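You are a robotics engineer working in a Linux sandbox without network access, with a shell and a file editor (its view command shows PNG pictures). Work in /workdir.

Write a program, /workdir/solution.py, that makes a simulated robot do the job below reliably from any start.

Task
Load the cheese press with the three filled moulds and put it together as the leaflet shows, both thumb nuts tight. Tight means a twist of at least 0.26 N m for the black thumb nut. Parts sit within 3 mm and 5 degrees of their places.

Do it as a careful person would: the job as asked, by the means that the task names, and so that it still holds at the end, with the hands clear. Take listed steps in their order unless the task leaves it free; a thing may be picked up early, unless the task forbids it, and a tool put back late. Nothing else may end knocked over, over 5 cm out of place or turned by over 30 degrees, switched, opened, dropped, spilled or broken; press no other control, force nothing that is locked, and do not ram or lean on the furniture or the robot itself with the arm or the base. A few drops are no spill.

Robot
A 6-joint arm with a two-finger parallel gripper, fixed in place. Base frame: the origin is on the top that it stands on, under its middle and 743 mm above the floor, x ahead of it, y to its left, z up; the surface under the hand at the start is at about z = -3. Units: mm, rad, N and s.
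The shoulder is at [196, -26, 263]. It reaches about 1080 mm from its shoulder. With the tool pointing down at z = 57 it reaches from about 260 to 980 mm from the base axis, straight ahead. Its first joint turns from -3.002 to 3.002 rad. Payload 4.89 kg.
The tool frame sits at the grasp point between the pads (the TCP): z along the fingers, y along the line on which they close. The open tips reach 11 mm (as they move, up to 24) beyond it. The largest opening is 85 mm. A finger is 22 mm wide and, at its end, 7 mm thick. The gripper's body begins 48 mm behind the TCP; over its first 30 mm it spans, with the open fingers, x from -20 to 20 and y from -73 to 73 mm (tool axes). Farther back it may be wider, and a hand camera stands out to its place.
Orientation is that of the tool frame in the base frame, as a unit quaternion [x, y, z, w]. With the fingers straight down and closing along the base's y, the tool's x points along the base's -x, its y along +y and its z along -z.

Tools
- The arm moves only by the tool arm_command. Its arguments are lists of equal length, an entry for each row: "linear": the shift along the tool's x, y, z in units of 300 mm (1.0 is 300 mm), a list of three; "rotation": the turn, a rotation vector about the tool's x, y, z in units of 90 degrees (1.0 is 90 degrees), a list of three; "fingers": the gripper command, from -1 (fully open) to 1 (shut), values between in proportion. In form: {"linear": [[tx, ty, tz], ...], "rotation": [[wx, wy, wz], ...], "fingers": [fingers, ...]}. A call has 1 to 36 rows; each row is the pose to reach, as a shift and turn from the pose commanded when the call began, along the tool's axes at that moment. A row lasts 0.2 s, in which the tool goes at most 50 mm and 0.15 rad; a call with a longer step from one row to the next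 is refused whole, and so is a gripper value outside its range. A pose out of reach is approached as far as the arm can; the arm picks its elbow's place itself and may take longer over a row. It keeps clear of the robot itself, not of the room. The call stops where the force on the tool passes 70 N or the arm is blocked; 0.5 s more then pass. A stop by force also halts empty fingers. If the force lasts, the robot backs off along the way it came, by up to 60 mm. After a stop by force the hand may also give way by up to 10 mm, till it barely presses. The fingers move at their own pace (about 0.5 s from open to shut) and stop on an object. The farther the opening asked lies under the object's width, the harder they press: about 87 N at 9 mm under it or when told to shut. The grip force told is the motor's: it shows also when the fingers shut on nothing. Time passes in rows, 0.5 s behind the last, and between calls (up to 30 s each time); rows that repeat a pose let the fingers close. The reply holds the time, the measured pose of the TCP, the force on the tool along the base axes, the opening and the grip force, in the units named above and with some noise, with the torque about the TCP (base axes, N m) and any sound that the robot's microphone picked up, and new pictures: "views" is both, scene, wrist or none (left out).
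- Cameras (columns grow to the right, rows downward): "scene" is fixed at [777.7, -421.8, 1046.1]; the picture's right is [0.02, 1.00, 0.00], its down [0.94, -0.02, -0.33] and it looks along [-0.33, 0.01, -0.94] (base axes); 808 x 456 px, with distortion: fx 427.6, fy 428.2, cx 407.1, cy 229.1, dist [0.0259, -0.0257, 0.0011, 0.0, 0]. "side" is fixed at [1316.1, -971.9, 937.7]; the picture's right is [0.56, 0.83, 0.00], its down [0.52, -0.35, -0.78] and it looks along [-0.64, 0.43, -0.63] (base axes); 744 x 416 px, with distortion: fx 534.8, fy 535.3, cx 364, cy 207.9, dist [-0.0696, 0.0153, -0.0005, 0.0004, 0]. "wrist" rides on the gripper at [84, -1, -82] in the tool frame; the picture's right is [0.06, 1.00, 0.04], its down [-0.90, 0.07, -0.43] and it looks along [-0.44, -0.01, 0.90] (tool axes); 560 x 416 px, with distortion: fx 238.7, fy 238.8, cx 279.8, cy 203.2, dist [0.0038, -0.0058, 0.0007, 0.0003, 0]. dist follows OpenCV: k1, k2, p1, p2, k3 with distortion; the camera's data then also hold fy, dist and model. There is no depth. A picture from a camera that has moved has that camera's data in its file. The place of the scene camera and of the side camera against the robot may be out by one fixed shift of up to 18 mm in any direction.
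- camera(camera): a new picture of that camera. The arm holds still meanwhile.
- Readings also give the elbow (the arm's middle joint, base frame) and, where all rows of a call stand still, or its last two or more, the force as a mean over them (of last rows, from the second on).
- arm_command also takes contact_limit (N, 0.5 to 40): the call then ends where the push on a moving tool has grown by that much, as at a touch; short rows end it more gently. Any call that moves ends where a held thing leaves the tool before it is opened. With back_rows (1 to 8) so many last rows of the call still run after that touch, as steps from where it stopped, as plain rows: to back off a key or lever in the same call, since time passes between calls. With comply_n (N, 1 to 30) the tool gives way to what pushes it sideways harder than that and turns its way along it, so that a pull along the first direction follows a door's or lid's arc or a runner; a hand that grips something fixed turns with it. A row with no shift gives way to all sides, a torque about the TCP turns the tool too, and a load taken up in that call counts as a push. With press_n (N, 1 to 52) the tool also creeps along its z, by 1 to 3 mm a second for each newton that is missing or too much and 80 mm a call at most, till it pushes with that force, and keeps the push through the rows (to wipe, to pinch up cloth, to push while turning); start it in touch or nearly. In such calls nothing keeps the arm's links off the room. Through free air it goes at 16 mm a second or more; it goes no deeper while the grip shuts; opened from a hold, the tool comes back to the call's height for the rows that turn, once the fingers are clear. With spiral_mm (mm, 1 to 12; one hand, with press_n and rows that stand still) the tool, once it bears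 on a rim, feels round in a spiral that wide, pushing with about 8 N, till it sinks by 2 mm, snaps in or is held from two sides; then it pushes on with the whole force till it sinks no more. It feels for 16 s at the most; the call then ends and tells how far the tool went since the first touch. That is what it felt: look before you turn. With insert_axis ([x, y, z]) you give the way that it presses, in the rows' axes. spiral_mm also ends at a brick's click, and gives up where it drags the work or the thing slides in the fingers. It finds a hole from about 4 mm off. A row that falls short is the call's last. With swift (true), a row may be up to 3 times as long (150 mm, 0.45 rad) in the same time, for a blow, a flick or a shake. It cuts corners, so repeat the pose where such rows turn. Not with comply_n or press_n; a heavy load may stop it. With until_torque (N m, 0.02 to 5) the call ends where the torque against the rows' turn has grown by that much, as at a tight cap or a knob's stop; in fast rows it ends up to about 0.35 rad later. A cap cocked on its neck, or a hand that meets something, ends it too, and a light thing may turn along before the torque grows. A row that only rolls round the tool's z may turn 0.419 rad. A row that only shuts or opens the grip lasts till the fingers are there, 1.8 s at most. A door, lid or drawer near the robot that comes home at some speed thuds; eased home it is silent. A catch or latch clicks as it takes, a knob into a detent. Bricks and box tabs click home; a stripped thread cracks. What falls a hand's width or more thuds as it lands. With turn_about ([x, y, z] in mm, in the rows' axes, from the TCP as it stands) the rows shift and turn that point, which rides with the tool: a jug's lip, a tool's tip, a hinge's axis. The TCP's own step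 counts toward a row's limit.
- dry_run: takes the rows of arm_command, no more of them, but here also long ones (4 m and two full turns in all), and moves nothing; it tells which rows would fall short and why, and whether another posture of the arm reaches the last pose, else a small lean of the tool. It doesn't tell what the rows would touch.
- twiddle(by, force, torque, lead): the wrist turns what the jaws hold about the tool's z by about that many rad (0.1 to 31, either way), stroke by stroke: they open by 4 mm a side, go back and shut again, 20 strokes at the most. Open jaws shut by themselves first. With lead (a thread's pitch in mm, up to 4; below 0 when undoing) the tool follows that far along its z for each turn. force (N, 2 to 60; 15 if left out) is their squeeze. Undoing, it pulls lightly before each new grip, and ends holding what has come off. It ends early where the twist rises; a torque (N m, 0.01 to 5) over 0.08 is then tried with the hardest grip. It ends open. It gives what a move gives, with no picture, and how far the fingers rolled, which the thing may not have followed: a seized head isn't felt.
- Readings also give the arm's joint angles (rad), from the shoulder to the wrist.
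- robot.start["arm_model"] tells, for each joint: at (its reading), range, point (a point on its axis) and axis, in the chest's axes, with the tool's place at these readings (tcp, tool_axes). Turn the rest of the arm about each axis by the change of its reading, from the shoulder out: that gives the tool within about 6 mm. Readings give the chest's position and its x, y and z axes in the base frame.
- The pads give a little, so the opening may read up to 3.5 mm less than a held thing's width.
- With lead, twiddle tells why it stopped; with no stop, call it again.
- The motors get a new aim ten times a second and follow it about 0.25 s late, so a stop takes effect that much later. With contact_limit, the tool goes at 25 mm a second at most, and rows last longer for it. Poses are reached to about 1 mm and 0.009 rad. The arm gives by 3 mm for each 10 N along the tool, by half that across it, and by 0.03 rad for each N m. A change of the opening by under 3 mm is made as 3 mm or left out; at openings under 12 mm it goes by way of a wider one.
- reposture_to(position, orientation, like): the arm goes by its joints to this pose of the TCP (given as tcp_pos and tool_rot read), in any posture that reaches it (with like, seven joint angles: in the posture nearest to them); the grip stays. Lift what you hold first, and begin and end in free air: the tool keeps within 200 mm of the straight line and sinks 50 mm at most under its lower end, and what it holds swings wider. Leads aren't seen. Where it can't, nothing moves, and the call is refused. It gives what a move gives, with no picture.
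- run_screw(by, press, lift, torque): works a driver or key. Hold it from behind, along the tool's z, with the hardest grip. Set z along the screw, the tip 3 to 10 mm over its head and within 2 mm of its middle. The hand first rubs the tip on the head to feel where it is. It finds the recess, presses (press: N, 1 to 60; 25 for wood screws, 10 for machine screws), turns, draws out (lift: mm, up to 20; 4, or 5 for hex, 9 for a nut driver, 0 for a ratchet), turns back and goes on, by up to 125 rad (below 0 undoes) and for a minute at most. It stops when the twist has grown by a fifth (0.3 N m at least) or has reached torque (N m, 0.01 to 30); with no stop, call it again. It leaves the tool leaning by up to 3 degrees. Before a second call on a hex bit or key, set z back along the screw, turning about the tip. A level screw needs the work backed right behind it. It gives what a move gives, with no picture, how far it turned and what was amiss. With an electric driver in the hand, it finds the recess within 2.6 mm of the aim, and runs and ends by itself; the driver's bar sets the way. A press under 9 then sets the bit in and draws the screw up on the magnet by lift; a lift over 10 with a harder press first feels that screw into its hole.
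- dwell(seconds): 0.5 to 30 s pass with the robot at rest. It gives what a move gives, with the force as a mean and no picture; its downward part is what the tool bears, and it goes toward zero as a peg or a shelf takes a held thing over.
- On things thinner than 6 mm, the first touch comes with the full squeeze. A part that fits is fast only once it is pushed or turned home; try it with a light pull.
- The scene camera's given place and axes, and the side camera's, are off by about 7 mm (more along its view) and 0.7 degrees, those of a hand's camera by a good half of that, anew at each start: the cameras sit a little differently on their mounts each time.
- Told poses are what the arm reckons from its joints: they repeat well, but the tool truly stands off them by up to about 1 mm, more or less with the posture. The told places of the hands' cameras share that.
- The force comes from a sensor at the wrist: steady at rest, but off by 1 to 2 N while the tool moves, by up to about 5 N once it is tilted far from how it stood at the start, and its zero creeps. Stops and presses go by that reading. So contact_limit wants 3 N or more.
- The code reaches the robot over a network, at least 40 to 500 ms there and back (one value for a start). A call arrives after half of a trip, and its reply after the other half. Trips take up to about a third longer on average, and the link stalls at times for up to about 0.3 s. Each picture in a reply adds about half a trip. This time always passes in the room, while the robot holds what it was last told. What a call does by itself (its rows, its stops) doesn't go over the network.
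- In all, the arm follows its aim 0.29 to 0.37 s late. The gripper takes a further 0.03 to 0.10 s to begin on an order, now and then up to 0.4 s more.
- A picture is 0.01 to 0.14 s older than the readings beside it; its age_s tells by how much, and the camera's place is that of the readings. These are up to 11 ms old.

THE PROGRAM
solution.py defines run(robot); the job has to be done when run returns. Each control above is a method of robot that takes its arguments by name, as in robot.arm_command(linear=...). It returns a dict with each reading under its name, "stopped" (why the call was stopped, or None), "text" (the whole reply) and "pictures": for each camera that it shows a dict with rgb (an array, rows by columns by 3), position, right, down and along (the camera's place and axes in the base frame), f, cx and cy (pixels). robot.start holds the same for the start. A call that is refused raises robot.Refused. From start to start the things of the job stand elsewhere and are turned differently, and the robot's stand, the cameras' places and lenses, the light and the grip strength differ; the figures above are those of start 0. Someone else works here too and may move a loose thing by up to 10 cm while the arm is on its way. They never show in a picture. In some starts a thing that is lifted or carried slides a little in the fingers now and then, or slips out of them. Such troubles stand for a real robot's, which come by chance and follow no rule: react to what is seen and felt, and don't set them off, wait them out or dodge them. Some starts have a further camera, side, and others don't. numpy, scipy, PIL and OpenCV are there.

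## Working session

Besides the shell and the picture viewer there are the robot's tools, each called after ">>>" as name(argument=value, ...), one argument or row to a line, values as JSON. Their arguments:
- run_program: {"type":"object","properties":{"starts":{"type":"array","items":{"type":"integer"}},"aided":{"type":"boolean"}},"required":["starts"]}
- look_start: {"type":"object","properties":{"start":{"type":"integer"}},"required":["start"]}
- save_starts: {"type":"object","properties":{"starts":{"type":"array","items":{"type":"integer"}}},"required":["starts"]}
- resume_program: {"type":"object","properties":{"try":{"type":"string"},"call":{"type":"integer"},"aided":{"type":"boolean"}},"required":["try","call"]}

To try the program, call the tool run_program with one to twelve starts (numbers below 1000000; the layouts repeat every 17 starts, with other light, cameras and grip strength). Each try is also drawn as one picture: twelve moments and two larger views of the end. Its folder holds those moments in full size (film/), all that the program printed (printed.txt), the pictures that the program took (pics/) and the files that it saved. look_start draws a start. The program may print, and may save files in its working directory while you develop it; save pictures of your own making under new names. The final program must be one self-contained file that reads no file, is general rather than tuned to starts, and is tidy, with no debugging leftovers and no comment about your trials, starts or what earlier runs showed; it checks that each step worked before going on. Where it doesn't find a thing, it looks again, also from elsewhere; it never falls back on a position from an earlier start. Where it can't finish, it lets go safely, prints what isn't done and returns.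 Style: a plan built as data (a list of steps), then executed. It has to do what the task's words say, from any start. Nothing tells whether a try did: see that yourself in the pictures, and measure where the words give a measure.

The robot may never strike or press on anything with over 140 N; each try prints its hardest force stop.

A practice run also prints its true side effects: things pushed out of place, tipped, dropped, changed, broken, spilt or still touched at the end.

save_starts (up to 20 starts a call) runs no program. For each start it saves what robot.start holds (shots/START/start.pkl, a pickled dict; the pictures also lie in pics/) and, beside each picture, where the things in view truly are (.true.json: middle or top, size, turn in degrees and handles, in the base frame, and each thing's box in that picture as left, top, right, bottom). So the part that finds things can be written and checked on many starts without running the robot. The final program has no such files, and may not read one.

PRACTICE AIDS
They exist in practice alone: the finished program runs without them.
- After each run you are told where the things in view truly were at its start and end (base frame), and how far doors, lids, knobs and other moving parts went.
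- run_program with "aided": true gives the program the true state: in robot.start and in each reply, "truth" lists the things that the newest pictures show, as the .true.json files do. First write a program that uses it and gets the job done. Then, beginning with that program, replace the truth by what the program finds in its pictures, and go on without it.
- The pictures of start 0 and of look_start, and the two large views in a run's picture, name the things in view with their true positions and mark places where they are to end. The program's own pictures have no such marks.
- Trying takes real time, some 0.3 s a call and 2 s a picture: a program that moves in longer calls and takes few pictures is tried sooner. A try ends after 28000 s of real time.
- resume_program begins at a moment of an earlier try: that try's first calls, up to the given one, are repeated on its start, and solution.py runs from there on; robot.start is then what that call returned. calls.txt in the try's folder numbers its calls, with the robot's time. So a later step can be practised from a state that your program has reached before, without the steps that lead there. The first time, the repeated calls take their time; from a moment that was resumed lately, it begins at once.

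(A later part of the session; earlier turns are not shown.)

```bash
cd /workdir && cat dev/e_find.py
```

```text
def grid(middle, radius, step):
    ticks = np.arange(-int(radius / step), int(radius / step) + 1) * step
    return np.stack(np.meshgrid(ticks, ticks, [0.0]), -1)[:, :, 0] + middle


def best_of(things):
    return max(things, key=lambda thing: thing.score, default=None)


def face_pattern(kind):
    """The edges of a part's top face with angles and weights, and spots to weigh its colour at."""
    groups = {}
    for points, along in kind.lines:
        if np.all(np.abs(points[:, 2] - kind.face) < 0.01):
            way = int(abs(along[0, 0])) if np.ptp(along, axis=0).max() < 0.01 else "round"
            groups.setdefault(way, []).append(np.c_[points[:, :2], np.arctan2(along[:, 1], along[:, 0])])
    groups = {way: np.vstack(lines) for way, lines in groups.items()}
    weight = np.concatenate([np.full(len(rows), (0.5 if way == 0 else 1) / len(rows)) for way, rows in groups.items()])
    edges = np.vstack(list(groups.values()))
    half = edges[:, :2].max(0) * ((0.9, 0.7) if kind.long else 0.55)
    inside = np.stack(np.meshgrid(np.linspace(-1, 1, 25 if kind.long else 5), np.linspace(-1, 1, 5)), -1) * half
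    spots = inside.reshape(-1, 2)
    shares = np.full(len(spots), 1 / len(spots))
    if kind.halo:
        spots = np.vstack([spots, kind.halo * heading(np.arange(24) * np.pi / 12)[:, :2]])
        shares = np.r_[shares, np.full(24, -1 / 24)]
    return edges[:, :2], edges[:, 2], weight / weight.sum(), spots, shares


def search(view, kind, scale, around, radius, count=1, blind=()):
    """The likeliest places, best first, of a part that stands upright on the level of `around`."""
    top = np.asarray(around, float) + kind.face * scale * UP
    step = np.clip((view.T[2, 3] - top[2]) / view.focal[0], 1.8 if kind.long else 1.2, 2.2 if kind.long else 1.8)
    step *= 2 if kind is BASE else 1
    points = grid(top, radius + max(0.55 * kind.length, kind.halo) * scale, step)
    flat, size = points.reshape(-1, 3), points.shape[:2]
    seen = view.shows(flat)
    for thing in blind:
        seen[seen] = ~thing.hides(view.T[:3, 3], flat[seen])
    seen = seen.reshape(size).astype(np.float32)
    pixels = view.project(points)
    plan = view.sample(pixels)
    gx, gy = (cv2.Sobel(plan, -1, *order, scale=0.125) for order in ((1, 0), (0, 1)))
    gain = seen / ((gx * gx + gy * gy).sum(-1) + 6.0 ** 2)
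    bends = [cv2.GaussianBlur(part.sum(-1) * gain, (0, 0), 0.7) for part in (gy * gy - gx * gx, -2 * gx * gy)]
    tint = view.sample(pixels, kind.colour(*view.tones()).astype(np.float32)) * seen
    edges, angles, weight, inside, shares = face_pattern(kind)
    half = int(max(norm(edges).max(), kind.halo) * scale / step) + 2

    def gather(image, spots, values, yaw):
        kernel = np.zeros((2 * half + 1,) * 2, np.float32)
        cells = np.rint(spots @ upright((0, 0, 0), yaw)[:2, :2].T * scale / step).astype(int) + half
        np.add.at(kernel, (cells[:, 1], cells[:, 0]), values)
        return cv2.filter2D(image, -1, kernel, borderType=cv2.BORDER_CONSTANT)

    best, best_yaw = np.zeros(size, np.float32), np.zeros(size)
    for yaw in np.linspace(0, kind.period, 1 + int(kind.period * half / 2.2), endpoint=False):
        score = (gather(bends[0], edges, weight * np.cos(2 * (angles + yaw)), yaw)
                 + gather(bends[1], edges, weight * np.sin(2 * (angles + yaw)), yaw))
        score = np.maximum(score, 0) * np.minimum(1.25 * gather(tint, inside, shares, yaw), 1)
        best_yaw[score > best] = yaw
        best = np.maximum(best, score)
    best[norm(points - top) > radius] = 0
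    found = []
    while len(found) < count and best.max() > 0.1:
        cell = np.unravel_index(best.argmax(), size)
        found.append(Thing(kind, upright(points[cell] - kind.face * scale * UP, best_yaw[cell]), scale, best[cell]))
        best[norm(points - points[cell]) < 0.8 * kind.width * scale] = 0
    return found


def refine(thing, views, slack=6.0, depth=8.0, turn=0.1, tilt=0.0, reaches=(6, 4, 3, 2, 2), others=()):
    """The thing, moved to where its edges show; its score is the share of them that was found."""
    pivot = thing.point((0, 0, thing.kind.face))

    def trial(x):
        return thing.moved(pose(pivot + x[:3], thing.T[:3, :3] @ x[3:]) @ pose(-pivot) @ thing.T)

    spread = (slack, slack, depth, tilt, tilt, turn if thing.kind.period else 0)
    fit = Fit(thing.kind, views, lambda x, view: inverse(view.T) @ trial(x).matrix, spread, reaches, others)
    result = trial(fit.x)
    result.score = fit.support
    return result


def attitudes(kind, scale, middle, tilts, step=20):
    """The part around its middle, tipped by each of the tilts (degrees) toward all sides."""
    for tilt in np.radians(tilts):
        for yaw in np.linspace(0, 2 * np.pi, 1 + int(359 * np.sin(tilt) / step), endpoint=False):
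            yield Thing(kind, upright(middle, yaw) @ pose(turn=(tilt, 0, 0)) @ pose(-kind.height / 2 * scale * UP), scale)


class Likeness:
    """Tells how much a view looks like a round part in some attitude, to within about 3 mm."""

    def __init__(self, view, kind, near):
        self.view = view
        blur = max(1.3 * view.focal[0] / norm(near - view.T[:3, 3]), 0.6)
        smooth = cv2.GaussianBlur(view.rgb, (0, 0), blur - 0.3)
        gx, gy = (cv2.Sobel(smooth, -1, *order, scale=0.2 * blur) for order in ((1, 0), (0, 1)))
        gain = 1 / ((gx * gx + gy * gy).sum(-1) + 6.0 ** 2)
        maps = [(gx * gx - gy * gy).sum(-1) * gain, 2 * (gx * gy).sum(-1) * gain, kind.side_colour(*view.tones())]
        self.maps = cv2.GaussianBlur(np.dstack(maps).astype(np.float32), (0, 0), blur)

    def __call__(self, thing, middles):
        view, eye = self.view, self.view.T[:3, 3]
        points, out = thing.kind.contour(thing.local(eye))
        length = np.cumsum(norm(out))
        pick = np.searchsorted(length, np.linspace(0, length[-1], 36, endpoint=False))
        edge, inside, outside = (view.project(thing.point(points[pick] + by * unit(out[pick]))) for by in (0, -3.5, 4))
        angle = 2 * np.arctan2(*(outside - edge).T[::-1])
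        offsets = np.float32(np.vstack([edge, inside[::3], outside[::3]]) - view.project(thing.middle))
        nearer = np.float32((thing.middle - eye) @ view.T[:3, 2] / ((middles - eye) @ view.T[:3, 2]))
        values = view.sample(np.float32(view.project(middles))[:, None] + nearer[:, None, None] * offsets, self.maps)
        edges = (values[:, :36, 0] @ np.cos(angle) + values[:, :36, 1] @ np.sin(angle)) / 36
        tint = values[:, 36:48, 2].mean(1) - bool(thing.kind.halo) * values[:, 48:, 2].mean(1)
        return np.maximum(edges, 0) * np.clip(1.6 * tint, 0, 1)


def search_fallen(view, kind, scale, around, radius, count, blind=()):
    """The likeliest places, best first, of a round part that lies in any way on the level of `around`."""
    level = around + min(kind.height, kind.width) / 2 * scale * UP
    likeness = Likeness(view, kind, level)
    half = 3 * int(0.04 * (view.T[2, 3] - level[2]))
    found = []
    for tile in grid(level, radius + half, 2 * half).reshape(-1, 3):
        points = grid(tile, half, 3).reshape(-1, 3)
        points = points[(norm(points - level) < radius) & view.shows(points, 15)]
        for thing in blind:
            points = points[~thing.hides(view.T[:3, 3], points)]
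        if len(points):
            points = points[view.sample(view.project(points), likeness.maps)[:, 2] > 0.3]
        for thing in attitudes(kind, scale, points.mean(0), kind.rests) if len(points) else ():
            scores = likeness(thing, points)
            found.append(Thing(kind, shifted(thing.T, points[scores.argmax()] - thing.middle), scale, scores.max()))
    best = []
    for thing in sorted(found, key=lambda thing: -thing.score):
        if len(best) < count and thing.score > 0.12 and all(norm(thing.middle - other.middle) > 35 for other in best):
            best.append(thing)
    return best


def right_way_round(thing, view):
    """From -1 to 1: whether a mould's drain holes, or a nut's thread, show at the end where they belong."""
    eye = thing.local(view.T[:3, 3])

    def shade(points):
        return np.log(view.sample(view.project(thing.point(points)))[..., 2] + 8)

    if thing.kind is MOULD:
        wall = 25 * heading(np.arctan2(eye[1], eye[0]) + np.linspace(-0.7, 0.7, 30)) + np.arange(12)[:, None, None] * UP
        foot, mouth = (np.abs(np.diff(shade(wall + z * UP), 2)).mean() + 1e-4 for z in (7, 42))
        return np.clip(np.log(foot / mouth), -1, 1)
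    if thing.kind is NUT:
        rim, hole = (np.median(shade(radius * heading(np.arange(24) * np.pi / 12))) for radius in (6, 2.5))
        return ramp(-unit(eye)[2], 0.35, 0.6) * np.clip(4 * (rim - hole) - 1, -1, 1)
    return 0.0


def measure_round(guess, views, others=()):
    """The pose of a round part that lies in any way near the guess."""
    kind = guess.kind
    likenesses = [Likeness(view, kind, guess.middle) for view in views]

    def slide(thing, shifts):
        scores = np.mean([likeness(thing, thing.middle + shifts) for likeness in likenesses], 0)
        return Thing(kind, shifted(thing.T, shifts[scores.argmax()]), thing.scale, scores.max())

    wide = np.array(list(itertools.product(range(-27, 28, 3), range(-27, 28, 3), range(-20, 25, 4))))
    fine = np.array(list(itertools.product(np.arange(-3, 4) * 1.5, repeat=3)))
    found = [slide(thing, wide) for thing in attitudes(kind, guess.scale, guess.middle, range(0, max(kind.rests) + 1, 30))]
    fits = []
    for thing in sorted(found, key=lambda thing: -thing.score)[:8]:
        for step in (0.2, 0.2, 0.1):
            thing = best_of(slide(thing.turned((x, y, 0)), fine) for x, y in itertools.product((-step, 0, step), repeat=2))
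        fits.append(best_of(refine(thing.turned((0, 0, spin)), views, 3, 3, 0.2, 0.2, (reach, 4, 3, 3, 2, 2), others)
                            for spin in np.unique(kind.period * np.arange(3) / 3) for reach in (3, 7)))
    if kind in (MOULD, NUT):
        widest, best = max(kind.solids, key=lambda solid: solid.radius), best_of(fits)
        reverse = best.moved(best.T @ pose(sum(widest.z) * best.scale * UP, (np.pi, 0, 0)))
        fits.append(refine(reverse, views, 3, 3, 0.2, 0.2, (3, 2, 2), others))
    for fit in fits:
        fit.score = (fit.score + slide(fit, fine).score) / 2 + 0.15 * np.mean([right_way_round(fit, view) for view in views])
    return best_of(fits)


def measure_long(guess, views, others=()):
    """The pose of a long part that may lie aslant near the guess."""
    rolls = (0, -0.5, 0.5) if guess.kind is WOOD else (0,)
    starts = [guess.moved(shifted(guess.T, rise * UP)).turned((0, pitch, 0)).turned((roll, 0, 0))
              for rise in (0, -10, 10) for pitch in (0, -0.1, 0.1) for roll in rolls]
    best = best_of(refine(start, views, 8, 8, 0.1, 0.12, (12, 9, 6, 4, 3, 2), others) for start in starts)
    return best_of(refine(best.moved(best.T @ pose((slide, 0, 0))).turned((roll, 0, 0)), views, 6, 3, 0.05, 0.12, others=others)
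                   for slide in (0, -8, 8) for roll in (0, -0.2, 0.2))


def find_leaflet(views, base):
    """The leaflet on its stand, found by the dark panel at its lower right."""
    panel = LEAFLET.solids[1]
    middle = (panel.low + panel.high) / 2
    slope = pose(turn=(LEAFLET_SLOPE, 0, 0))
    level = base.at[2] + apply(slope, middle)[2]
    corners = np.array([[x, y, 0] for x, y in itertools.product(*zip(panel.low[:2], panel.high[:2]))])
    guesses = []
    for view in views:
        red, blue, light = view.tones()
        dark = (light < 0.55 * ndimage.maximum_filter(light, 25)) & (red < 0.0) & (red + blue < -0.12)
        dark = cv2.morphologyEx(dark.astype(np.uint8), cv2.MORPH_CLOSE, np.ones((5, 5)))
        for contour in cv2.findContours(dark, cv2.RETR_EXTERNAL, cv2.CHAIN_APPROX_SIMPLE)[0]:
            hull = cv2.convexHull(contour).astype(np.float32)
            area = cv2.contourArea(hull)
            if area < 400:
                continue
            moments = cv2.moments(hull)
            ray = view.rays([moments["m10"] / moments["m00"], moments["m01"] / moments["m00"]])[0]
            spot = view.T[:3, 3] + ray * (level - view.T[2, 3]) / min(ray[2], -1e-3)
            if not 130 < norm(spot - base.at) < 800:
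                continue
            for yaw in np.radians(np.arange(0, 360, 3)):
                T = upright((0, 0, 0), yaw) @ slope
                T = shifted(T, spot - apply(T, middle))
                if (view.T[:3, 3] - spot) @ T[:3, 2] > 0:
                    quad = cv2.convexHull(view.project(apply(T, corners)).astype(np.float32))
                    common = cv2.intersectConvexConvex(hull, quad)[0]
                    guesses.append((common / max(area + cv2.contourArea(quad) - common, area), T))
    tried, best = [], None
    for overlap, T in sorted(guesses, key=lambda guess: -guess[0]):
        if overlap < 0.5 or len(tried) == 6:
            break
        if any(np.abs(T - other)[:3, 3].max() < 10 for other in tried):
            continue
        tried.append(T)

        def trial(x, T=T):
            spot = apply(T, middle) * (1, 1, 0)
            return Thing(LEAFLET, upright(spot + (x[0], x[1], 0), x[2]) @ pose(-spot) @ T, 1 + x[3])

        fit = Fit(LEAFLET, views, lambda x, view: inverse(view.T) @ trial(x).matrix, (15, 15, 0.1, 0.04),
                  (12, 9, 7, 5, 4, 3))
        if fit.support > (best.score if best else 0.3):
            best = trial(fit.x)
            best.score = fit.support
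    return best
```

```bash
cd /workdir && cat dev/f_cell.py
```

```text
# ------------------------------------------------------------------------------- the work place

LIES_AT = {BLOCK: 7, MOULD: 3, FOLLOWER: 3, WOOD: 18, SPRING: 4, STEEL: 18, NUT: 4}
WIDE = 85.0
HIGH = 330.0


class Cell:
    """What is known of the table, and ways across it that touch nothing."""

    def __init__(self, robot, wanted):
        self.robot = robot
        self.arm = Arm(robot)
        self.linkage = self.arm.linkage
        self.wanted = wanted
        self.mounts = []
        self.mount_error = np.eye(4)
        self.casts, self.offsets = {}, {}
        self.base = self.leaflet = self.held = self.plate = None
        self.loose, self.fitted = [], {}

    # Pictures

    def look(self):
        view = View(self.robot.camera(camera="wrist")["pictures"]["wrist"], self.arm.opening)
        self.mounts.append(inverse(self.arm.T) @ view.told)
        mount = np.mean(self.mounts, 0)
        view.tool = view.told @ inverse(pose(mount[:3, 3], turn_of(mount)))
        view.T = view.told @ self.mount_error
        view.cast = self.casts.get("wrist", view.cast)
        return view

    def overview(self, camera="scene"):
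        view = View(self.robot.camera(camera=camera)["pictures"][camera])
        view.T = shifted(view.told, self.offsets.get(camera, 0))
        view.cast = view.colour_cast(self.base.at if self.base else view.middle())
        return view

    def missing(self, kind):
        return self.wanted.count(kind) - sum(thing.kind is kind for thing in self.fitted.values())

    def fixtures(self):
        return [thing for thing in (self.base, self.leaflet, *self.fitted.values()) if thing]

    def is_loose(self, thing):
        taken = any(other.kind is thing.kind and norm((other.at - thing.at)[:2]) < 12 for other in self.fitted.values())
        return not taken and 230 < norm((thing.at - self.linkage.origin)[:2]) < 1130

    def survey(self, kinds, camera="scene"):
        """Notes roughly where the loose parts are."""
        view = self.overview(camera)
        for kind in kinds:
            found = search(view, kind, self.base.scale, self.base.at + LIES_AT[kind] * UP, 480 if kind.long else 680,
                           self.missing(kind) + 2, self.fixtures()[1:] + [self.arm])
            found = [thing for thing in found if self.is_loose(thing) and thing.score > 0.2]
            self.loose = [thing for thing in self.loose if thing.kind is not kind] + found[:self.missing(kind)]

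    def scan(self, view, around, radius):
        """Brings the loose parts around a point up to date from a picture of the hand's camera."""
        for kind, level in LIES_AT.items():
            if not self.missing(kind):
                continue
            old = [thing for thing in self.loose if thing.kind is kind]
            if len(old) >= self.missing(kind) and all(norm(thing.at - around) > radius + 130 for thing in old):
                continue
            middle = np.r_[around[:2], self.base.at[2] + level]
            found = []
            for guess in search(view, kind, self.base.scale, middle, radius, self.missing(kind) + 1, self.fixtures()[1:]):
                if guess.score > 0.35:
                    thing = refine(guess, [view], depth=4, tilt=0.02 * kind.long, reaches=(4, 3, 2, 2))
                    thing.score = np.sqrt(thing.score * guess.score)
                    if thing.score > 0.52 and self.is_loose(thing):
                        found.append(thing)
            found.sort(key=lambda thing: -thing.score)
            unseen = [thing for thing in old
                      if all(norm(thing.at - new.at) > 25 for new in found)
                      and (norm(thing.at - middle) > radius - 20 or not self.in_view(thing, view))]
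            self.loose = [thing for thing in self.loose if thing.kind is not kind] + (found + unseen)[:self.missing(kind)]

    def in_view(self, thing, view):
        points = thing.point(thing.kind.skin[::5])
        return view.shows(points, 12).mean() > 0.9 and unit(view.T[:3, 3] - thing.at)[2] > 0.8

    # Room

    def obstacles(self, but=None):
        things = [thing for thing in self.fixtures() + self.loose if thing is not but]
        return np.vstack([np.zeros((0, 3))] + [thing.point(thing.kind.skin) for thing in things])

    def gaps(self, T, opening, points):
        """The room left around the fingers and around the rest of the hand."""
        local = apply(inverse(T), points)
        local = local[np.all(np.abs(local - (25, 0, -60)) < (110, 105, 120), 1)]
        gaps = []
        for box in hand_boxes(opening):
            gaps.append(box.distance(local).min(initial=30.0))
            if len(gaps) > 4:
                lowest = T[2, 3] + np.minimum(box.low * T[2, :3], box.high * T[2, :3]).sum()
                gaps.append(lowest - self.base.at[2] - 15)
        return min(gaps[:4]), min(gaps[4:])

    def arm_cost(self, T, points):
        """A price for the links coming near things; infinite out of reach."""
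        state = self.linkage.solve(T, 4)
        if state is None or abs(state[0]) > self.linkage.roll_limit + 0.04:
            return np.inf
        points = points[points[:, 2] > self.base.at[2] + 100]
        gaps = np.array([line_distance(points, a, b).min(initial=500.0) - radius for a, b, radius in state[1]])
        return 1.2 * max(0, 3 - gaps[0]) + 0.3 * max(0, 15 - gaps[1:].min()) ** 2

    def route_cost(self, stops, opening, points):
        poses = [self.arm.T]
        for stop in stops:
            leg = self.linkage.line(poses[-1], stop, 25.0)
            if leg is None:
                return np.inf
            poses += leg
        cost = 0.3 * len(poses)
        for T in poses[1:]:
            near = points[(norm(points - T[:3, 3]) < 230) & (points[:, 2] > T[2, 3] - 110)]
            gap = min(self.gaps(T, opening, near))
            if self.held:
                held = self.held.moved(T @ self.held.T)
                gap = min(gap, held.kind.bounds.distance(held.local(near)).min(initial=30.0))
            cost += 0.3 * max(0, 20 - gap) ** 2 + 1000 * (gap < -2) + 0.3 * self.arm_cost(T, points)
        return cost

    def raised(self, T, height):
        """The pose lifted to a height, and drawn toward the robot as far as it has to be."""
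        T = shifted(T, max(height - T[2, 3], 0) * UP)
        inward = unit((self.linkage.origin - T[:3, 3]) * (1, 1, 0))
        return next((U for U in (shifted(T, k * inward) for k in range(0, 250, 5)) if self.linkage.solve(U, 6)), T)

    def travel(self, goal, opening=None):
        points = self.obstacles()
        opening = None if self.held else opening
        width = max(self.arm.opening, opening or 0)
        routes = [[goal]] + [[self.raised(self.arm.T, height), self.raised(goal, height), goal]
                             for height in self.base.at[2] + np.array([130, 175, 220, 255, 290, 350])]
        costs = [self.route_cost(route, width, points) for route in routes]
        if min(costs) == np.inf:
            raise Trouble("there is no way to a pose")
        if not self.arm.move(*routes[np.argmin(costs)], opening=opening, step=30.0 if self.held else 45.0):
            raise Trouble(f"the arm was stopped on its way ({self.arm.reply['stopped']})")
        if norm((goal - self.arm.aim)[:3, 3]) > 1.5:
            self.arm.move(goal)

    def reachable(self, T):
        """The pose, or the nearest one turned about the vertical that the last joint allows."""
        turned = (upright(T[:3, 3], turn) @ pose(-T[:3, 3]) @ T for turn in (0, 0.15, -0.15, 0.3, -0.3))
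        return next((U for U in turned if self.linkage.reaches(U)), None)

    def view_from(self, poses):
        """Pictures from the poses, in the order that turns the hand least."""
        views = []
        for T in sorted((T for T in poses if T is not None), key=lambda T: self.linkage.solve(T)[0], reverse=self.arm.roll > 0):
            self.travel(T, WIDE)
            views.append(self.look())
        return views

    def view_round(self, at):
        """Pictures of a spot from four sides, from as close as there is room."""
        points, poses = self.obstacles(), []
        for yaw in np.arctan2(*(at - self.linkage.origin)[1::-1]) + np.radians([35, 125, 215, 305]):
            options = (self.raised(hand(at + (20 + height / 7) * heading(yaw) + height * UP, yaw), 0) for height in range(70, 320, 30))
            poses.append(next((T for T in options if self.linkage.reaches(T) and min(self.gaps(T, WIDE, points)) > 20
                               and self.arm_cost(T, points) < 40), None))
        return self.view_from(poses)

    # The press

    def spot_base(self, view, around, radius):
        scales = [self.base.scale] if self.base else (0.93, 1.0, 1.07)
        found = [thing for scale in scales for thing in search(view, BASE, scale, around, radius)]
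        return max((thing for thing in found if thing.score > 0.25), key=lambda thing: thing.score, default=None)

    def view_press(self, stands):
        """Pictures from poses (x, y, z, yaw, lean) in the frame of the base."""
        return self.view_from([self.reachable(self.base.T @ hand(stand[:3], *np.radians(stand[3:]))) for stand in stands])

    def calibrate(self, views, reaches):
        """Fits the base's pose, the parts' scale and the error of the camera's mount to the views."""
        base, error = self.base, self.mount_error

        def trial(x):
            T = base.T @ upright(x[:3], x[3])
            if self.plate is not None:
                T[2, 3] = self.plate - PLATE * (base.scale + x[4])
            return Thing(BASE, T, base.scale + x[4]), error @ pose(x[5:8], x[8:])

        def place(x, view):
            thing, mount = trial(x)
            return inverse(view.told @ mount) @ thing.matrix

        fit = Fit(BASE, views, place, (10, 10, 10, 0.1, 0.05, 4, 4, 4, 0.008, 0.008, 0.008), reaches)
        self.base, self.mount_error = trial(fit.x)
        for view in views:
            view.T = view.told @ self.mount_error
        return min(refine(self.base, [view], 0.01, 0.01, 1e-4, reaches=(2,)).score for view in views)

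    def sight_press(self):
        """A first idea of where the base stands."""
        self.base = self.plate = None
        stands = [self.arm.T] + [hand(self.linkage.origin * (1, 1, 0) + 620 * heading(angle), angle + np.pi)
                                 for angle in np.radians([10, -30, -70, 45])]
        for T in stands:
            self.arm.move(self.raised(self.arm.T, HIGH), self.raised(T, HIGH), opening=WIDE)
            for take in (self.overview, self.look):
                view = take()
                self.base = self.spot_base(view, view.middle(), 500)
                if self.base:
                    return
        raise Trouble("the press base is not to be seen")

    def find_press(self):
        self.sight_press()
        self.arm.move(self.raised(hand(self.base.at, np.arctan2(*-self.base.at[1::-1])), HIGH))
        first = self.look()
        first.cast = self.casts["wrist"] = first.colour_cast(self.base.at)
        guess, self.base = self.base, None
        self.base = self.spot_base(first, guess.at, 150)
        if not self.base:
            raise Trouble("the press base is not where it seemed to be")
        views = self.view_press([(70, 0, 235, 0, -18), (0, 30, 235, 90, 12), (-70, 0, 235, 180, -18), (0, -30, 235, 270, 12)])
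        if self.calibrate(views, (12, 10, 8, 6, 4, 3, 2, 2)) < 0.4:
            raise Trouble("the pictures of the press base do not agree")
        self.leaflet = find_leaflet(views + [first], self.base)
        views += self.view_press([(55, 0, 185, 0, -12), (0, -10, 95, 90, 0), (-55, 0, 185, 180, -12), (0, 10, 95, 270, 0)])
        self.calibrate(views, (4, 3, 2))
        self.feel_plate()
        if self.calibrate(views, (4, 3, 2, 2, 2)) < 0.4:
            raise Trouble("the pictures of the press base do not agree")

    def feel_plate(self):
        """Touches the base, which tells how far the camera sits from the finger tips."""
        stands = [self.reachable(self.base.T @ hand(55 * UP, sign * np.pi / 2)) for sign in SIGNS]
        self.travel(min((T for T in stands if T is not None), key=lambda T: abs(self.linkage.solve(T)[0] - self.arm.roll)), 20)
        if self.arm.shift(-36 * UP, step=1.0, contact_limit=4):
            raise Trouble("the fingers did not meet the press base")
        self.plate = self.arm.T[2, 3] - finger_reach(self.arm.opening)
        rise = (self.plate - self.base.point(PLATE * UP)[2]) * UP
        camera = self.arm.T @ self.mounts[0]
        self.mount_error = pose(rise @ camera[:3, :3]) @ self.mount_error
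        self.arm.shift(40 * UP)

    def move_base(self, T):
        change = T @ inverse(self.base.T)
        self.base = self.base.moved(upright(T[:3, 3], yaw_of(T)))
        self.fitted = {key: thing.moved(change @ thing.T) for key, thing in self.fitted.items()}

    def see_base(self, views, guess, reaches):
        held = [self.held.moved(view.tool @ self.held.T) for view in views if self.held]
        return refine(guess, views, 6, 0.01, 0.05, reaches=reaches, others=list(self.fitted.values()) + held)

    def refind_base(self):
        """Looks for the press anew, from both of its long sides."""
        views = self.view_press([(0, 70, 250, 90, 0), (0, -70, 250, 270, 0)])
        guesses = [self.base] + [thing for view in views for thing in search(view, BASE, self.base.scale, self.base.at, 150, 2)]
        seen = max((self.see_base(views, guess, (8, 6, 4, 3, 2, 2)) for guess in guesses), key=lambda thing: thing.score)
        if seen.score < 0.3:
            raise Trouble("the press is not to be found any more")
        old = yaw_of(self.base.T)
        self.move_base(upright(seen.at, old + wrap(yaw_of(seen.T) - old, np.pi)))

    def check_base(self, view, spots):
        """Follows a shift of the press. True if the spots on it are about where they were thought to be."""
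        seen = self.see_base([view], self.base, (3, 2, 2))
        wider = self.see_base([view], self.base, (9, 6, 4, 3, 2, 2))
        seen = wider if wider.score > seen.score + 0.05 else seen
        if seen.score < 0.3:
            self.refind_base()
            return False
        still = norm(seen.point(spots) - self.base.point(spots)).max() < 1.5
        self.move_base(0.6 * self.base.T + 0.4 * seen.T if still else seen.T)
        return still

    def stand_back(self):
        """Takes the arm to where it covers least of the table for the fixed camera."""
        eye = np.array(self.robot.start["pictures"]["scene"]["position"])
        table = grid(self.base.at, 480, 40).reshape(-1, 3)
        out = (self.base.at - self.linkage.origin)[:2]
        table = table[(norm(table - self.base.at) < 480) & ((table - self.base.at)[:, :2] @ unit(out) > -250)]
        points, options = self.obstacles(), []
        for angle in np.arctan2(out[1], out[0]) + np.radians(np.arange(-30, 61, 15)):
            T = hand(self.linkage.origin * (1, 1, 0) + 400 * heading(angle) + HIGH * UP, angle + np.pi)
            options.append((100 * self.arm.hides(eye, table, T).mean() + self.arm_cost(T, points), T))
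        self.travel(min(options, key=lambda option: option[0])[1], WIDE)

    def find_parts(self):
        self.stand_back()
        view = self.overview()
        seen = self.spot_base(view, self.base.at, 60)
        if seen:
            self.offsets["scene"] = self.offsets.get("scene", 0) + self.base.at - seen.at
        self.leaflet = self.leaflet or find_leaflet([self.overview()], self.base)
        self.survey([kind for kind in LIES_AT if self.missing(kind)])
```

```bash
cd /workdir && cat dev/g_job.py
```

```text
# -------------------------------------------------------------------------------------- the job

# x: the place along the base; entry, seat: the heights of a part's underside where it meets its guide and where it rests.
Step = namedtuple("Step", "action kind x entry seat", defaults=(None, 0.0, 0.0, 0.0))
RECESS, CURD, KNOBS, THREAD = 18.0, 61.0, 99.0, 160.5
LEAD, FREE_TURNS = 1.25, 3.4
SNUG, TIGHT = 0.15, 0.5

PLAN = (
    [Step("find_press"), Step("find_parts"), Step("fit", BLOCK, 0.0, 15.5, PLATE)]
    + [Step("fit", MOULD, PITCH * k, PLATE + BLOCK.height, RECESS) for k in (0, -1, 1)]
    + [Step("fit", FOLLOWER, PITCH * k, RECESS + MOULD.height, CURD) for k in (0, -1, 1)]
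    + [Step("fit", WOOD, 0.0, POST_TOP + 1, KNOBS)]
    + [Step("fit", SPRING, POST_X * k, POST_TOP + 1, KNOBS + WOOD.height) for k in SIGNS]
    + [Step("fit", STEEL, 0.0, POST_TOP + 1, KNOBS + WOOD.height + SPRING.height)]
    + [Step(action, NUT, POST_X * k, POST_TOP + 1, THREAD) for k in SIGNS for action in ("fit", "run_down")]
    + [Step("level", NUT, POST_X)]
    + [Step("tighten", NUT, POST_X * k) for k in (-1, 1, -1)]
    + [Step("stand_back")]
)

Grip = namedtuple("Grip", "price T opening close far")


class Job(Cell):
    """The actions of the plan."""

    def __init__(self, robot):
        super().__init__(robot, [step.kind for step in PLAN if step.action == "fit"])
        self.held_seen = self.source = None
        self.turned = {}

    # Taking a part

    def grips(self, thing):
        """Tool poses that would hold the part, each with a price."""
        kind, scale = thing.kind, thing.scale
        if kind.long:
            yaws, slides = (0, np.pi), np.arange(-40, 41, 10)
        else:
            yaws, slides = np.radians(np.arange(0, 360, 15)), (0,)
        tips = max(kind.tips * scale, 1 if thing.at[2] - self.base.at[2] < 13 * scale else -3)
        for lean in (0, -5, -10, -15, -20, -25, -30, -35, -40, -45, -50):
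            for yaw, slide in itertools.product(yaws, slides):
                slant = np.radians(lean)
                pad = 8.0 if kind is not MOULD else 14.0
                height = tips + pad * np.cos(slant) + 11 * abs(np.sin(slant)) * (kind.long or kind is NUT)
                T = (thing.T @ hand(slide * heading(yaw) + height * UP, yaw, slant)
                     @ pose((0, 0, pad - finger_reach(kind.grip * scale))))
                best = -20 if kind is BLOCK else 0
                yield (8 - lean if lean else 0) + 0.3 * abs(slide - best), T

    def plan_grip(self, thing, step):
        """The best grip, with the opening to come with and two poses to look from on the way."""
        points = self.obstacles(but=thing)
        near = points[norm(points - thing.at) < 260]
        best = None
        for price, T in self.grips(thing):
            limit = best.price if best else np.inf
            if price >= limit or not self.linkage.reaches(T, 12):
                continue
            close, far = T @ pose((0, 0, -65)), self.raised(T @ pose((0 if thing.kind.long else -50, 0, -150)), 0)
            if not (self.linkage.reaches(close) and self.linkage.reaches(far, 5)):
                continue
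            price += abs(self.linkage.solve(T)[0] - self.arm.roll) + max(self.arm_cost(U, points) for U in (T, close, far))
            if thing.kind is BLOCK and price < limit:
                price += self.plan_seat(thing.moved(inverse(T) @ thing.T), step)[0]
            for spare, extra in ((18, 0), (12, 3), (7, 10)):
                opening = min(thing.kind.grip * thing.scale + spare, WIDE)
                if price + extra < limit:
                    fingers, body = np.min([self.gaps(U, opening, near) for U in (T, T @ pose((0, 0, -25)), close)], 0)
                    total = price + extra + 2 * max(0, 5 - fingers) ** 2 + 0.5 * max(0, 12 - body) ** 2
                    if total < limit:
                        limit, best = total, Grip(total, T, opening, close, far)
        if not best:
            raise Trouble(f"the {thing.kind.name} is out of reach")
        return best

    def nearest(self, kind, at):
        return min((thing for thing in self.loose if thing.kind is kind), key=lambda thing: norm(thing.at - at), default=None)

    def shows_well(self, thing, view):
        """How well the picture agrees with the part being where it is thought to be."""
        others = [other for other in self.loose + self.fixtures() if norm(other.at - thing.at) > 12 or other.kind is not thing.kind]
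        return refine(thing, [view], 0.2, 0.2, 0.002, reaches=(3, 2), others=others).score

    def approach(self, step):
        """Comes close over a part of the step's kind and measures it from two places."""
        kind = step.kind
        for _ in range(6):
            if not self.nearest(kind, self.base.at):
                self.find_parts()
            things = [thing for thing in self.loose if thing.kind is kind]
            if not things:
                break
            grip, guess = min(((self.plan_grip(thing, step), thing) for thing in things), key=lambda pair: pair[0].price)
            self.travel(grip.far, WIDE)
            far = self.look()
            self.scan(far, guess.at, 170)
            thing = self.nearest(kind, guess.at)
            if not thing or norm(thing.at - guess.at) > 40:
                continue
            self.travel(self.plan_grip(thing, step).close)
            close = self.look()
            others = [other for other in self.loose + self.fixtures() if other is not thing]
            exact = refine(thing, [far, close], tilt=0.05 if kind.long else 0, reaches=(8, 6, 4, 3, 2, 2), others=others)
            if kind.long and tilt_of(exact.T) < 0.025:
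                exact = refine(exact.moved(upright(exact.at, yaw_of(exact.T))), [far, close], reaches=(2, 2), others=others)
            if self.shows_well(exact, close) > 0.42:
                self.loose[self.loose.index(thing)] = exact
                return exact
            self.scan(close, thing.at, 130)
        raise Trouble(f"no {kind.name} was found")

    def reach_for(self, thing, grip):
        """Brings the open fingers down around the part."""
        arm, kind = self.arm, thing.kind
        overlap = (kind.height - max(kind.tips, 0)) * thing.scale
        if norm(turn_of(inverse(arm.T) @ grip.close)) > 0.1:
            self.travel(grip.close)
        arm.move(grip.T @ pose((0, 0, -overlap - 16)), step=12.0, opening=grip.opening)
        if self.shows_well(thing, self.look()) < 0.3:
            raise Trouble(f"the {kind.name} has moved")
        if not arm.move(grip.T, step=3.0, contact_limit=6):
            short = (inverse(arm.T) @ grip.T)[2, 3]
            if short > max(0.4 * overlap, 1.5) - min(kind.tips, 0):
                raise Trouble(f"the fingers met something beside the {kind.name}")
            arm.shift(-(finger_reach(kind.grip * thing.scale) - finger_reach(arm.opening) + 0.3) * arm.T[:3, 2])
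        if self.shows_well(thing, self.look()) < 0.25:
            raise Trouble(f"the {kind.name} has moved")

    def take(self, step):
        thing = self.approach(step)
        kind, arm = thing.kind, self.arm
        grip = self.plan_grip(thing, step)
        try:
            self.reach_for(thing, grip)
            arm.rest(opening=kind.grip * thing.scale - kind.squeeze)
            if not arm.grips(kind.grip * thing.scale):
                raise Trouble(f"the fingers did not close on the {kind.name}")
        except Trouble:
            arm.rest(opening=grip.opening)
            arm.move(grip.close, step=15.0)
            raise
        view = self.look()
        self.loose.remove(thing)
        self.source = thing
        self.held = self.centred(thing.moved(inverse(view.tool) @ thing.T))
        self.held_seen = self.see_held(view, self.held, 0.1, (4, 3, 2, 2))
        arm.move(shifted(grip.T, 8 * UP) if self.linkage.reaches(shifted(grip.T, 8 * UP)) else grip.T, grip.close, step=15.0)

    @staticmethod
    def centred(held):
        """A part in the tool frame, as the closing pads leave it."""
        angle = np.arctan2(held.T[1, 1], held.T[1, 0])
        if held.kind.long:
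            angle -= wrap(angle - np.pi / 2, np.pi)
        pivot = held.point((0, 0, held.kind.face))
        turn = np.cross(held.T[:3, :3] @ heading(angle), (0, 1, 0))
        return held.moved(pose(pivot * (1, 0, 1), turn) @ pose(-pivot) @ held.T)

    @staticmethod
    def see_held(view, held, freedom, reaches, start=(0, 0, 0)):
        """Where the picture shows the held part, in the tool frame; start is a first guess of its slide (x, z, tip)."""
        pads = np.array([0, 0, finger_reach(view.opening) - 8])

        def trial(x):
            return held.moved(pose(pads + x[:3] + (start[0], 0, start[1]), x[3:] + (0, start[2], 0)) @ pose(-pads) @ held.T)

        fit = Fit(held.kind, [view], lambda x, _: inverse(view.T) @ view.tool @ trial(x).matrix,
                  np.multiply((3, 0.5, 3, 0.003, 0.03, 0.005), freedom), reaches)
        seen = trial(fit.x)
        seen.score = fit.support
        return seen

    def check_hold(self, view):
        """Follows a slide of the part in the fingers. True if there was none to be seen."""
        kind = self.held.kind
        if not self.arm.grips(kind.grip * self.held.scale):
            raise Trouble(f"the {kind.name} has left the fingers")
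        if kind in (WOOD, STEEL):
            return True
        same = self.see_held(view, self.held_seen, 0.3, (2, 2))
        starts = [(0, 0, 0), (0, 4, 0), (0, 9, 0), (4, 0, 0), (-4, 0, 0), (0, 2, 0.1), (0, 2, -0.1)]
        seen = max((self.see_held(view, self.held_seen, 1, (6, 4, 3, 2, 2), start) for start in starts), key=lambda thing: thing.score)
        old, new = (view.project(apply(view.tool, thing.point(kind.skin))) for thing in (self.held_seen, seen))
        if seen.score < same.score + 0.15 or np.median(norm(new - old)) < 2.5:
            return True
        self.held = self.held.moved(seen.T @ inverse(self.held_seen.T) @ self.held.T)
        self.held_seen = seen
        return False

    def let_go(self):
        arm = self.arm
        arm.rest(opening=min(arm.opening + 10, WIDE))
        self.held = None
        arm.shift(-45 * arm.T[:3, 2], step=15.0)

    def lift_off(self, step):
        """Draws the held part back from its guide, or leaves it there if it sticks."""
        if not self.arm.shift((step.entry + 22 - self.felt()) * self.base.scale * UP, step=3.0, contact_limit=12):
            self.let_go()
            raise Trouble(f"the {step.kind.name} sticks on its way in")

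    def put_back(self):
        """Sets the held part down where it came from."""
        T = self.source.T @ inverse(self.held.T)
        self.travel(self.raised(T @ pose((0, 0, -65)), 0))
        self.arm.move(shifted(T, -4 * UP), step=3.0, contact_limit=5)
        self.loose.append(self.source)

    def clear(self):
        """Ends whatever went wrong with the hand open and lifted."""
        try:
            if self.held and self.arm.grips(self.held.kind.grip * self.held.scale):
                self.put_back()
        finally:
            self.let_go()

    # Seating it

    def plan_seat(self, held, step):
        """The price of the best way to hold the part in its seat, and the part's turn on the base for it."""
        points = np.vstack([thing.point(thing.kind.skin) for thing in self.fixtures()])
        opening = held.kind.grip * held.scale + 10
        best = (np.inf, 0.0)
        for turn in (0, np.pi) if held.kind.long else np.radians(np.arange(0, 360, 10)):
            T = self.seat_pose(held, step, turn, step.seat)
            above = self.seat_pose(held, step, turn, step.entry + 25)
            if self.linkage.reaches(T) and self.linkage.reaches(above):
                angle = self.linkage.solve(T)[0]
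                price = 5 * abs(angle + 2) if held.kind is NUT else abs(angle - self.arm.roll)
                price += 4 * max(0, -np.sign(step.x) * T[:3, 0] @ self.base.T[:3, 0])
                if price < best[0]:
                    fingers, body = np.min([self.gaps(U, opening, points) for U in (T, above)], 0)
                    price += self.arm_cost(T, points) + 2 * max(0, 4 - fingers) ** 2 + 0.5 * max(0, 16 - body) ** 2
                    best = min(best, (price, turn))
        return best

    def seat_pose(self, held, step, turn, height):
        return self.base.T @ upright(np.array([step.x, 0, height]) * self.base.scale, turn) @ inverse(held.T)

    def felt(self):
        """The height of the held part's underside on the press."""
        return self.base.local((self.arm.T @ self.held.T)[:3, 3])[2]

    def line_up(self, step):
        """Holds the part just over its guide."""
        spots = np.array([[x, 0, 0] for x in ((-POST_X, POST_X) if step.kind.long else (step.x,))])
        for _ in range(4):
            price, turn = self.plan_seat(self.held, step)
            if price == np.inf:
                raise Trouble(f"the place of the {step.kind.name} is out of reach")
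            self.travel(self.seat_pose(self.held, step, turn, step.entry + 22))
            view = self.look()
            if all([self.check_hold(view), self.check_base(view, spots)]):
                break
        self.arm.move(self.seat_pose(self.held, step, turn, step.entry + 9), step=8.0)

    def feel_in(self, width):
        self.arm.rest(press_n=8, spiral_mm=width, insert_axis=(-UP @ self.arm.aim[:3, :3]).tolist())

    def lower(self, step, width):
        """Lowers the part into its seat, feeling for the way in where it catches. True if it got there."""
        seated = step.seat + min(6, 0.55 * (step.entry - step.seat))
        for _ in range(8):
            height = self.felt()
            if height > max(step.entry - 5, step.seat + 16):
                goal, pace, limit = step.entry - 6, 1.0, 5
            elif height > step.seat + 16:
                goal, pace, limit = step.seat + 10, 3.0, 10
            else:
                goal, pace, limit = step.seat - 10, 1.0, 7
            if self.arm.shift((goal - height) * self.base.scale * UP, step=pace, contact_limit=limit):
                if goal < step.seat:
                    return False
                continue
            height = self.felt()
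            if not self.arm.grips(step.kind.grip * self.base.scale):
                raise Trouble(f"the {step.kind.name} has left the fingers")
            if step.kind is NUT:
                if width > 2.5:
                    self.feel_in(width - 1.5)
                return self.start_thread(step)
            if height < seated:
                return True
            self.feel_in(width)
            if self.felt() > height - 0.7 or self.felt() < seated:
                return self.felt() < min(step.entry - 2, step.seat + 11)
        return False

    def seat(self, step):
        self.check_hold(self.look())
        for width in (2.5, 4, 6):
            self.line_up(step)
            if self.lower(step, width):
                break
            self.lift_off(step)
        else:
            raise Trouble(f"the {step.kind.name} does not go into its place")
        yaw = yaw_of(self.base.T if step.kind.long else self.arm.T @ self.held.T)
        placed = Thing(step.kind, upright(self.base.point((step.x, 0, step.seat)), yaw), self.base.scale)
        self.fitted[step.kind, step.x] = placed
        if step.kind is NUT:
            self.held = None
        else:
            self.let_go()
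            view = self.look()
            self.check_base(view, np.array([[step.x, 0, 0]]))
            self.shows_well(placed, view)

    def fit(self, step):
        self.take(step)
        self.seat(step)

    # The thumb nuts

    def start_thread(self, step):
        """Turns the nut onto its post. True if it then withstands a light pull."""
        arm, before = self.arm, self.arm.roll
        angle = min(self.linkage.roll_limit - 0.3 - before, 5.0)
        axis = (arm.T @ self.held.T)[:3, 3]
        about = [upright(axis, -turn) @ pose(-axis) @ arm.aim for turn in np.linspace(0, angle, 37)[1:]]
        arm.follow([shifted(T, -(0.8 + LEAD * angle / (2 * np.pi) * k / 36) * UP) for k, T in enumerate(about)], until_torque=0.3)
        self.turned[step.x] = angle if not arm.reply["stopped"] else arm.roll - before
        arm.shift(4 * UP, step=1.0)
        arm.rest()
        holds = arm.force[2] < -3.5
        if holds:
            arm.shift(-3 * UP)
        return holds

    def follow_nut(self, step):
        """The closed fingers tell where the nut is along the line on which they close."""
        across = self.arm.T[:3, 1] * (1, 1, 0)
        self.move_base(shifted(self.base.T, across * (across @ (self.arm.T[:3, 3] - self.base.point((step.x, 0, 0))))))

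    def grip_nut(self, step, squeeze=6):
        """Takes a nut on its post anew, with the wrist wound back."""
        arm, scale = self.arm, self.base.scale
        width = NUT.grip * scale

        def wound():
            at = self.base.point((step.x, 0, THREAD + NUT.tips - 2))
            T = hand(at + (finger_reach(width) - LEAD * self.turned[step.x] / (2 * np.pi)) * UP, 0)
            return T @ upright((0, 0, 0), 0.15 - self.linkage.roll_limit - self.linkage.solve(T)[0])

        arm.rest(1, opening=width + 12)
        if norm((wound() - arm.T)[:3, 3]) > 25:
            arm.shift(-45 * arm.T[:3, 2], step=15.0)
            for _ in range(3):
                self.travel(shifted(wound(), 45 * UP))
                if self.check_base(self.look(), np.array([[step.x, 0, 0]])):
                    break
            if not arm.move(wound(), step=5.0, contact_limit=8):
                raise Trouble("the fingers do not get around a thumb nut")
        else:
            back = self.linkage.solve(wound())[0] - arm.roll
            arm.move(wound() @ upright((0, 0, 0), -back))
            arm.twist(back)
        arm.rest(1, opening=width - squeeze)
        if not arm.grips(width):
            raise Trouble("the fingers did not close on a thumb nut")
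        self.follow_nut(step)

    def screw(self, step, angle, pace):
        """Turns a nut on by the angle, in strokes. False if it came to bear before."""
        arm, goal = self.arm, self.turned[step.x] + angle
        while self.turned[step.x] < goal - 0.2:
            self.grip_nut(step)
            before = arm.roll
            free = arm.twist(min(goal - self.turned[step.x], self.linkage.roll_limit - 0.1 - before), pace, until_torque=SNUG)
            self.turned[step.x] += arm.roll - before
            self.follow_nut(step)
            if not free:
                return False
        return True

    def run_down(self, step):
        """Runs a nut down to just over the steel bar: one nut alone would tip the bars."""
        self.screw(step, 2 * np.pi * FREE_TURNS - self.turned[step.x], 0.4)

    def level(self, step):
        """Turns one nut until the tipping bars meet the other, then sets both to where the bars lie level."""
        if self.screw(step, 8 * np.pi, 0.2):
            raise Trouble("a thumb nut does not come to bear")
        pivot = PITCH + FOLLOWER.grip / 2
        back = (self.turned[step.x] - self.turned[-step.x]) * (POST_X - pivot) / (2 * POST_X) + 0.3
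        even = self.turned[step.x] - back
        while self.turned[step.x] > even + 0.1:
            if self.arm.roll - (self.turned[step.x] - even) < -self.linkage.roll_limit:
                width = NUT.grip * self.base.scale
                self.arm.rest(1, opening=width + 12)
                self.arm.twist(self.linkage.roll_limit - 0.1 - self.arm.roll)
                self.arm.rest(1, opening=width - 6)
            angle = min(self.turned[step.x] - even, self.arm.roll + self.linkage.roll_limit)
            self.arm.twist(-angle)
            self.turned[step.x] -= angle
        self.screw(step._replace(x=-step.x), 4 * np.pi * FREE_TURNS, 0.2)

    def tighten(self, step):
        """Turns a nut on in small steps, never back, until it resists with the full twist."""
        arm = self.arm
        self.grip_nut(step, 10)
        twists = [0.0]
        for _ in range(70):
            angle = 0.03 if max(twists[-2:]) > SNUG or len(twists) < 3 else 0.08 if twists[-1] > 0.08 else 0.2
            if arm.roll + angle > self.linkage.roll_limit:
                self.grip_nut(step, 10)
            arm.twist(angle, 0.1)
            self.turned[step.x] += angle
            twists.append(arm.moment[2])
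            if not arm.grips(NUT.grip * self.base.scale):
                raise Trouble("the fingers came off a thumb nut")
            if min(twists[-2:]) > TIGHT or twists[-1] > 1.5 * TIGHT:
                self.let_go()
                return
        raise Trouble("a thumb nut does not get tight")

    def execute(self, step):
        action = getattr(self, step.action)
        for tries_left in reversed(range(5)):
            try:
                return action(step) if step.kind else action()
            except Trouble:
                self.clear()
                if not tries_left:
                    raise


def describe(step):
    return step.action.replace("_", " ") + (f" {step.kind.name}" if step.kind else "")


def run(robot):
    job = Job(robot)
    for number, step in enumerate(PLAN):
        try:
            job.execute(step)
        except (Trouble, robot.Refused) as trouble:
            print(f"Stopped: {trouble}. Not done: {', '.join(map(describe, PLAN[number:]))}.")
            return
    print("The press is loaded and put together, and both thumb nuts are tight.")
```

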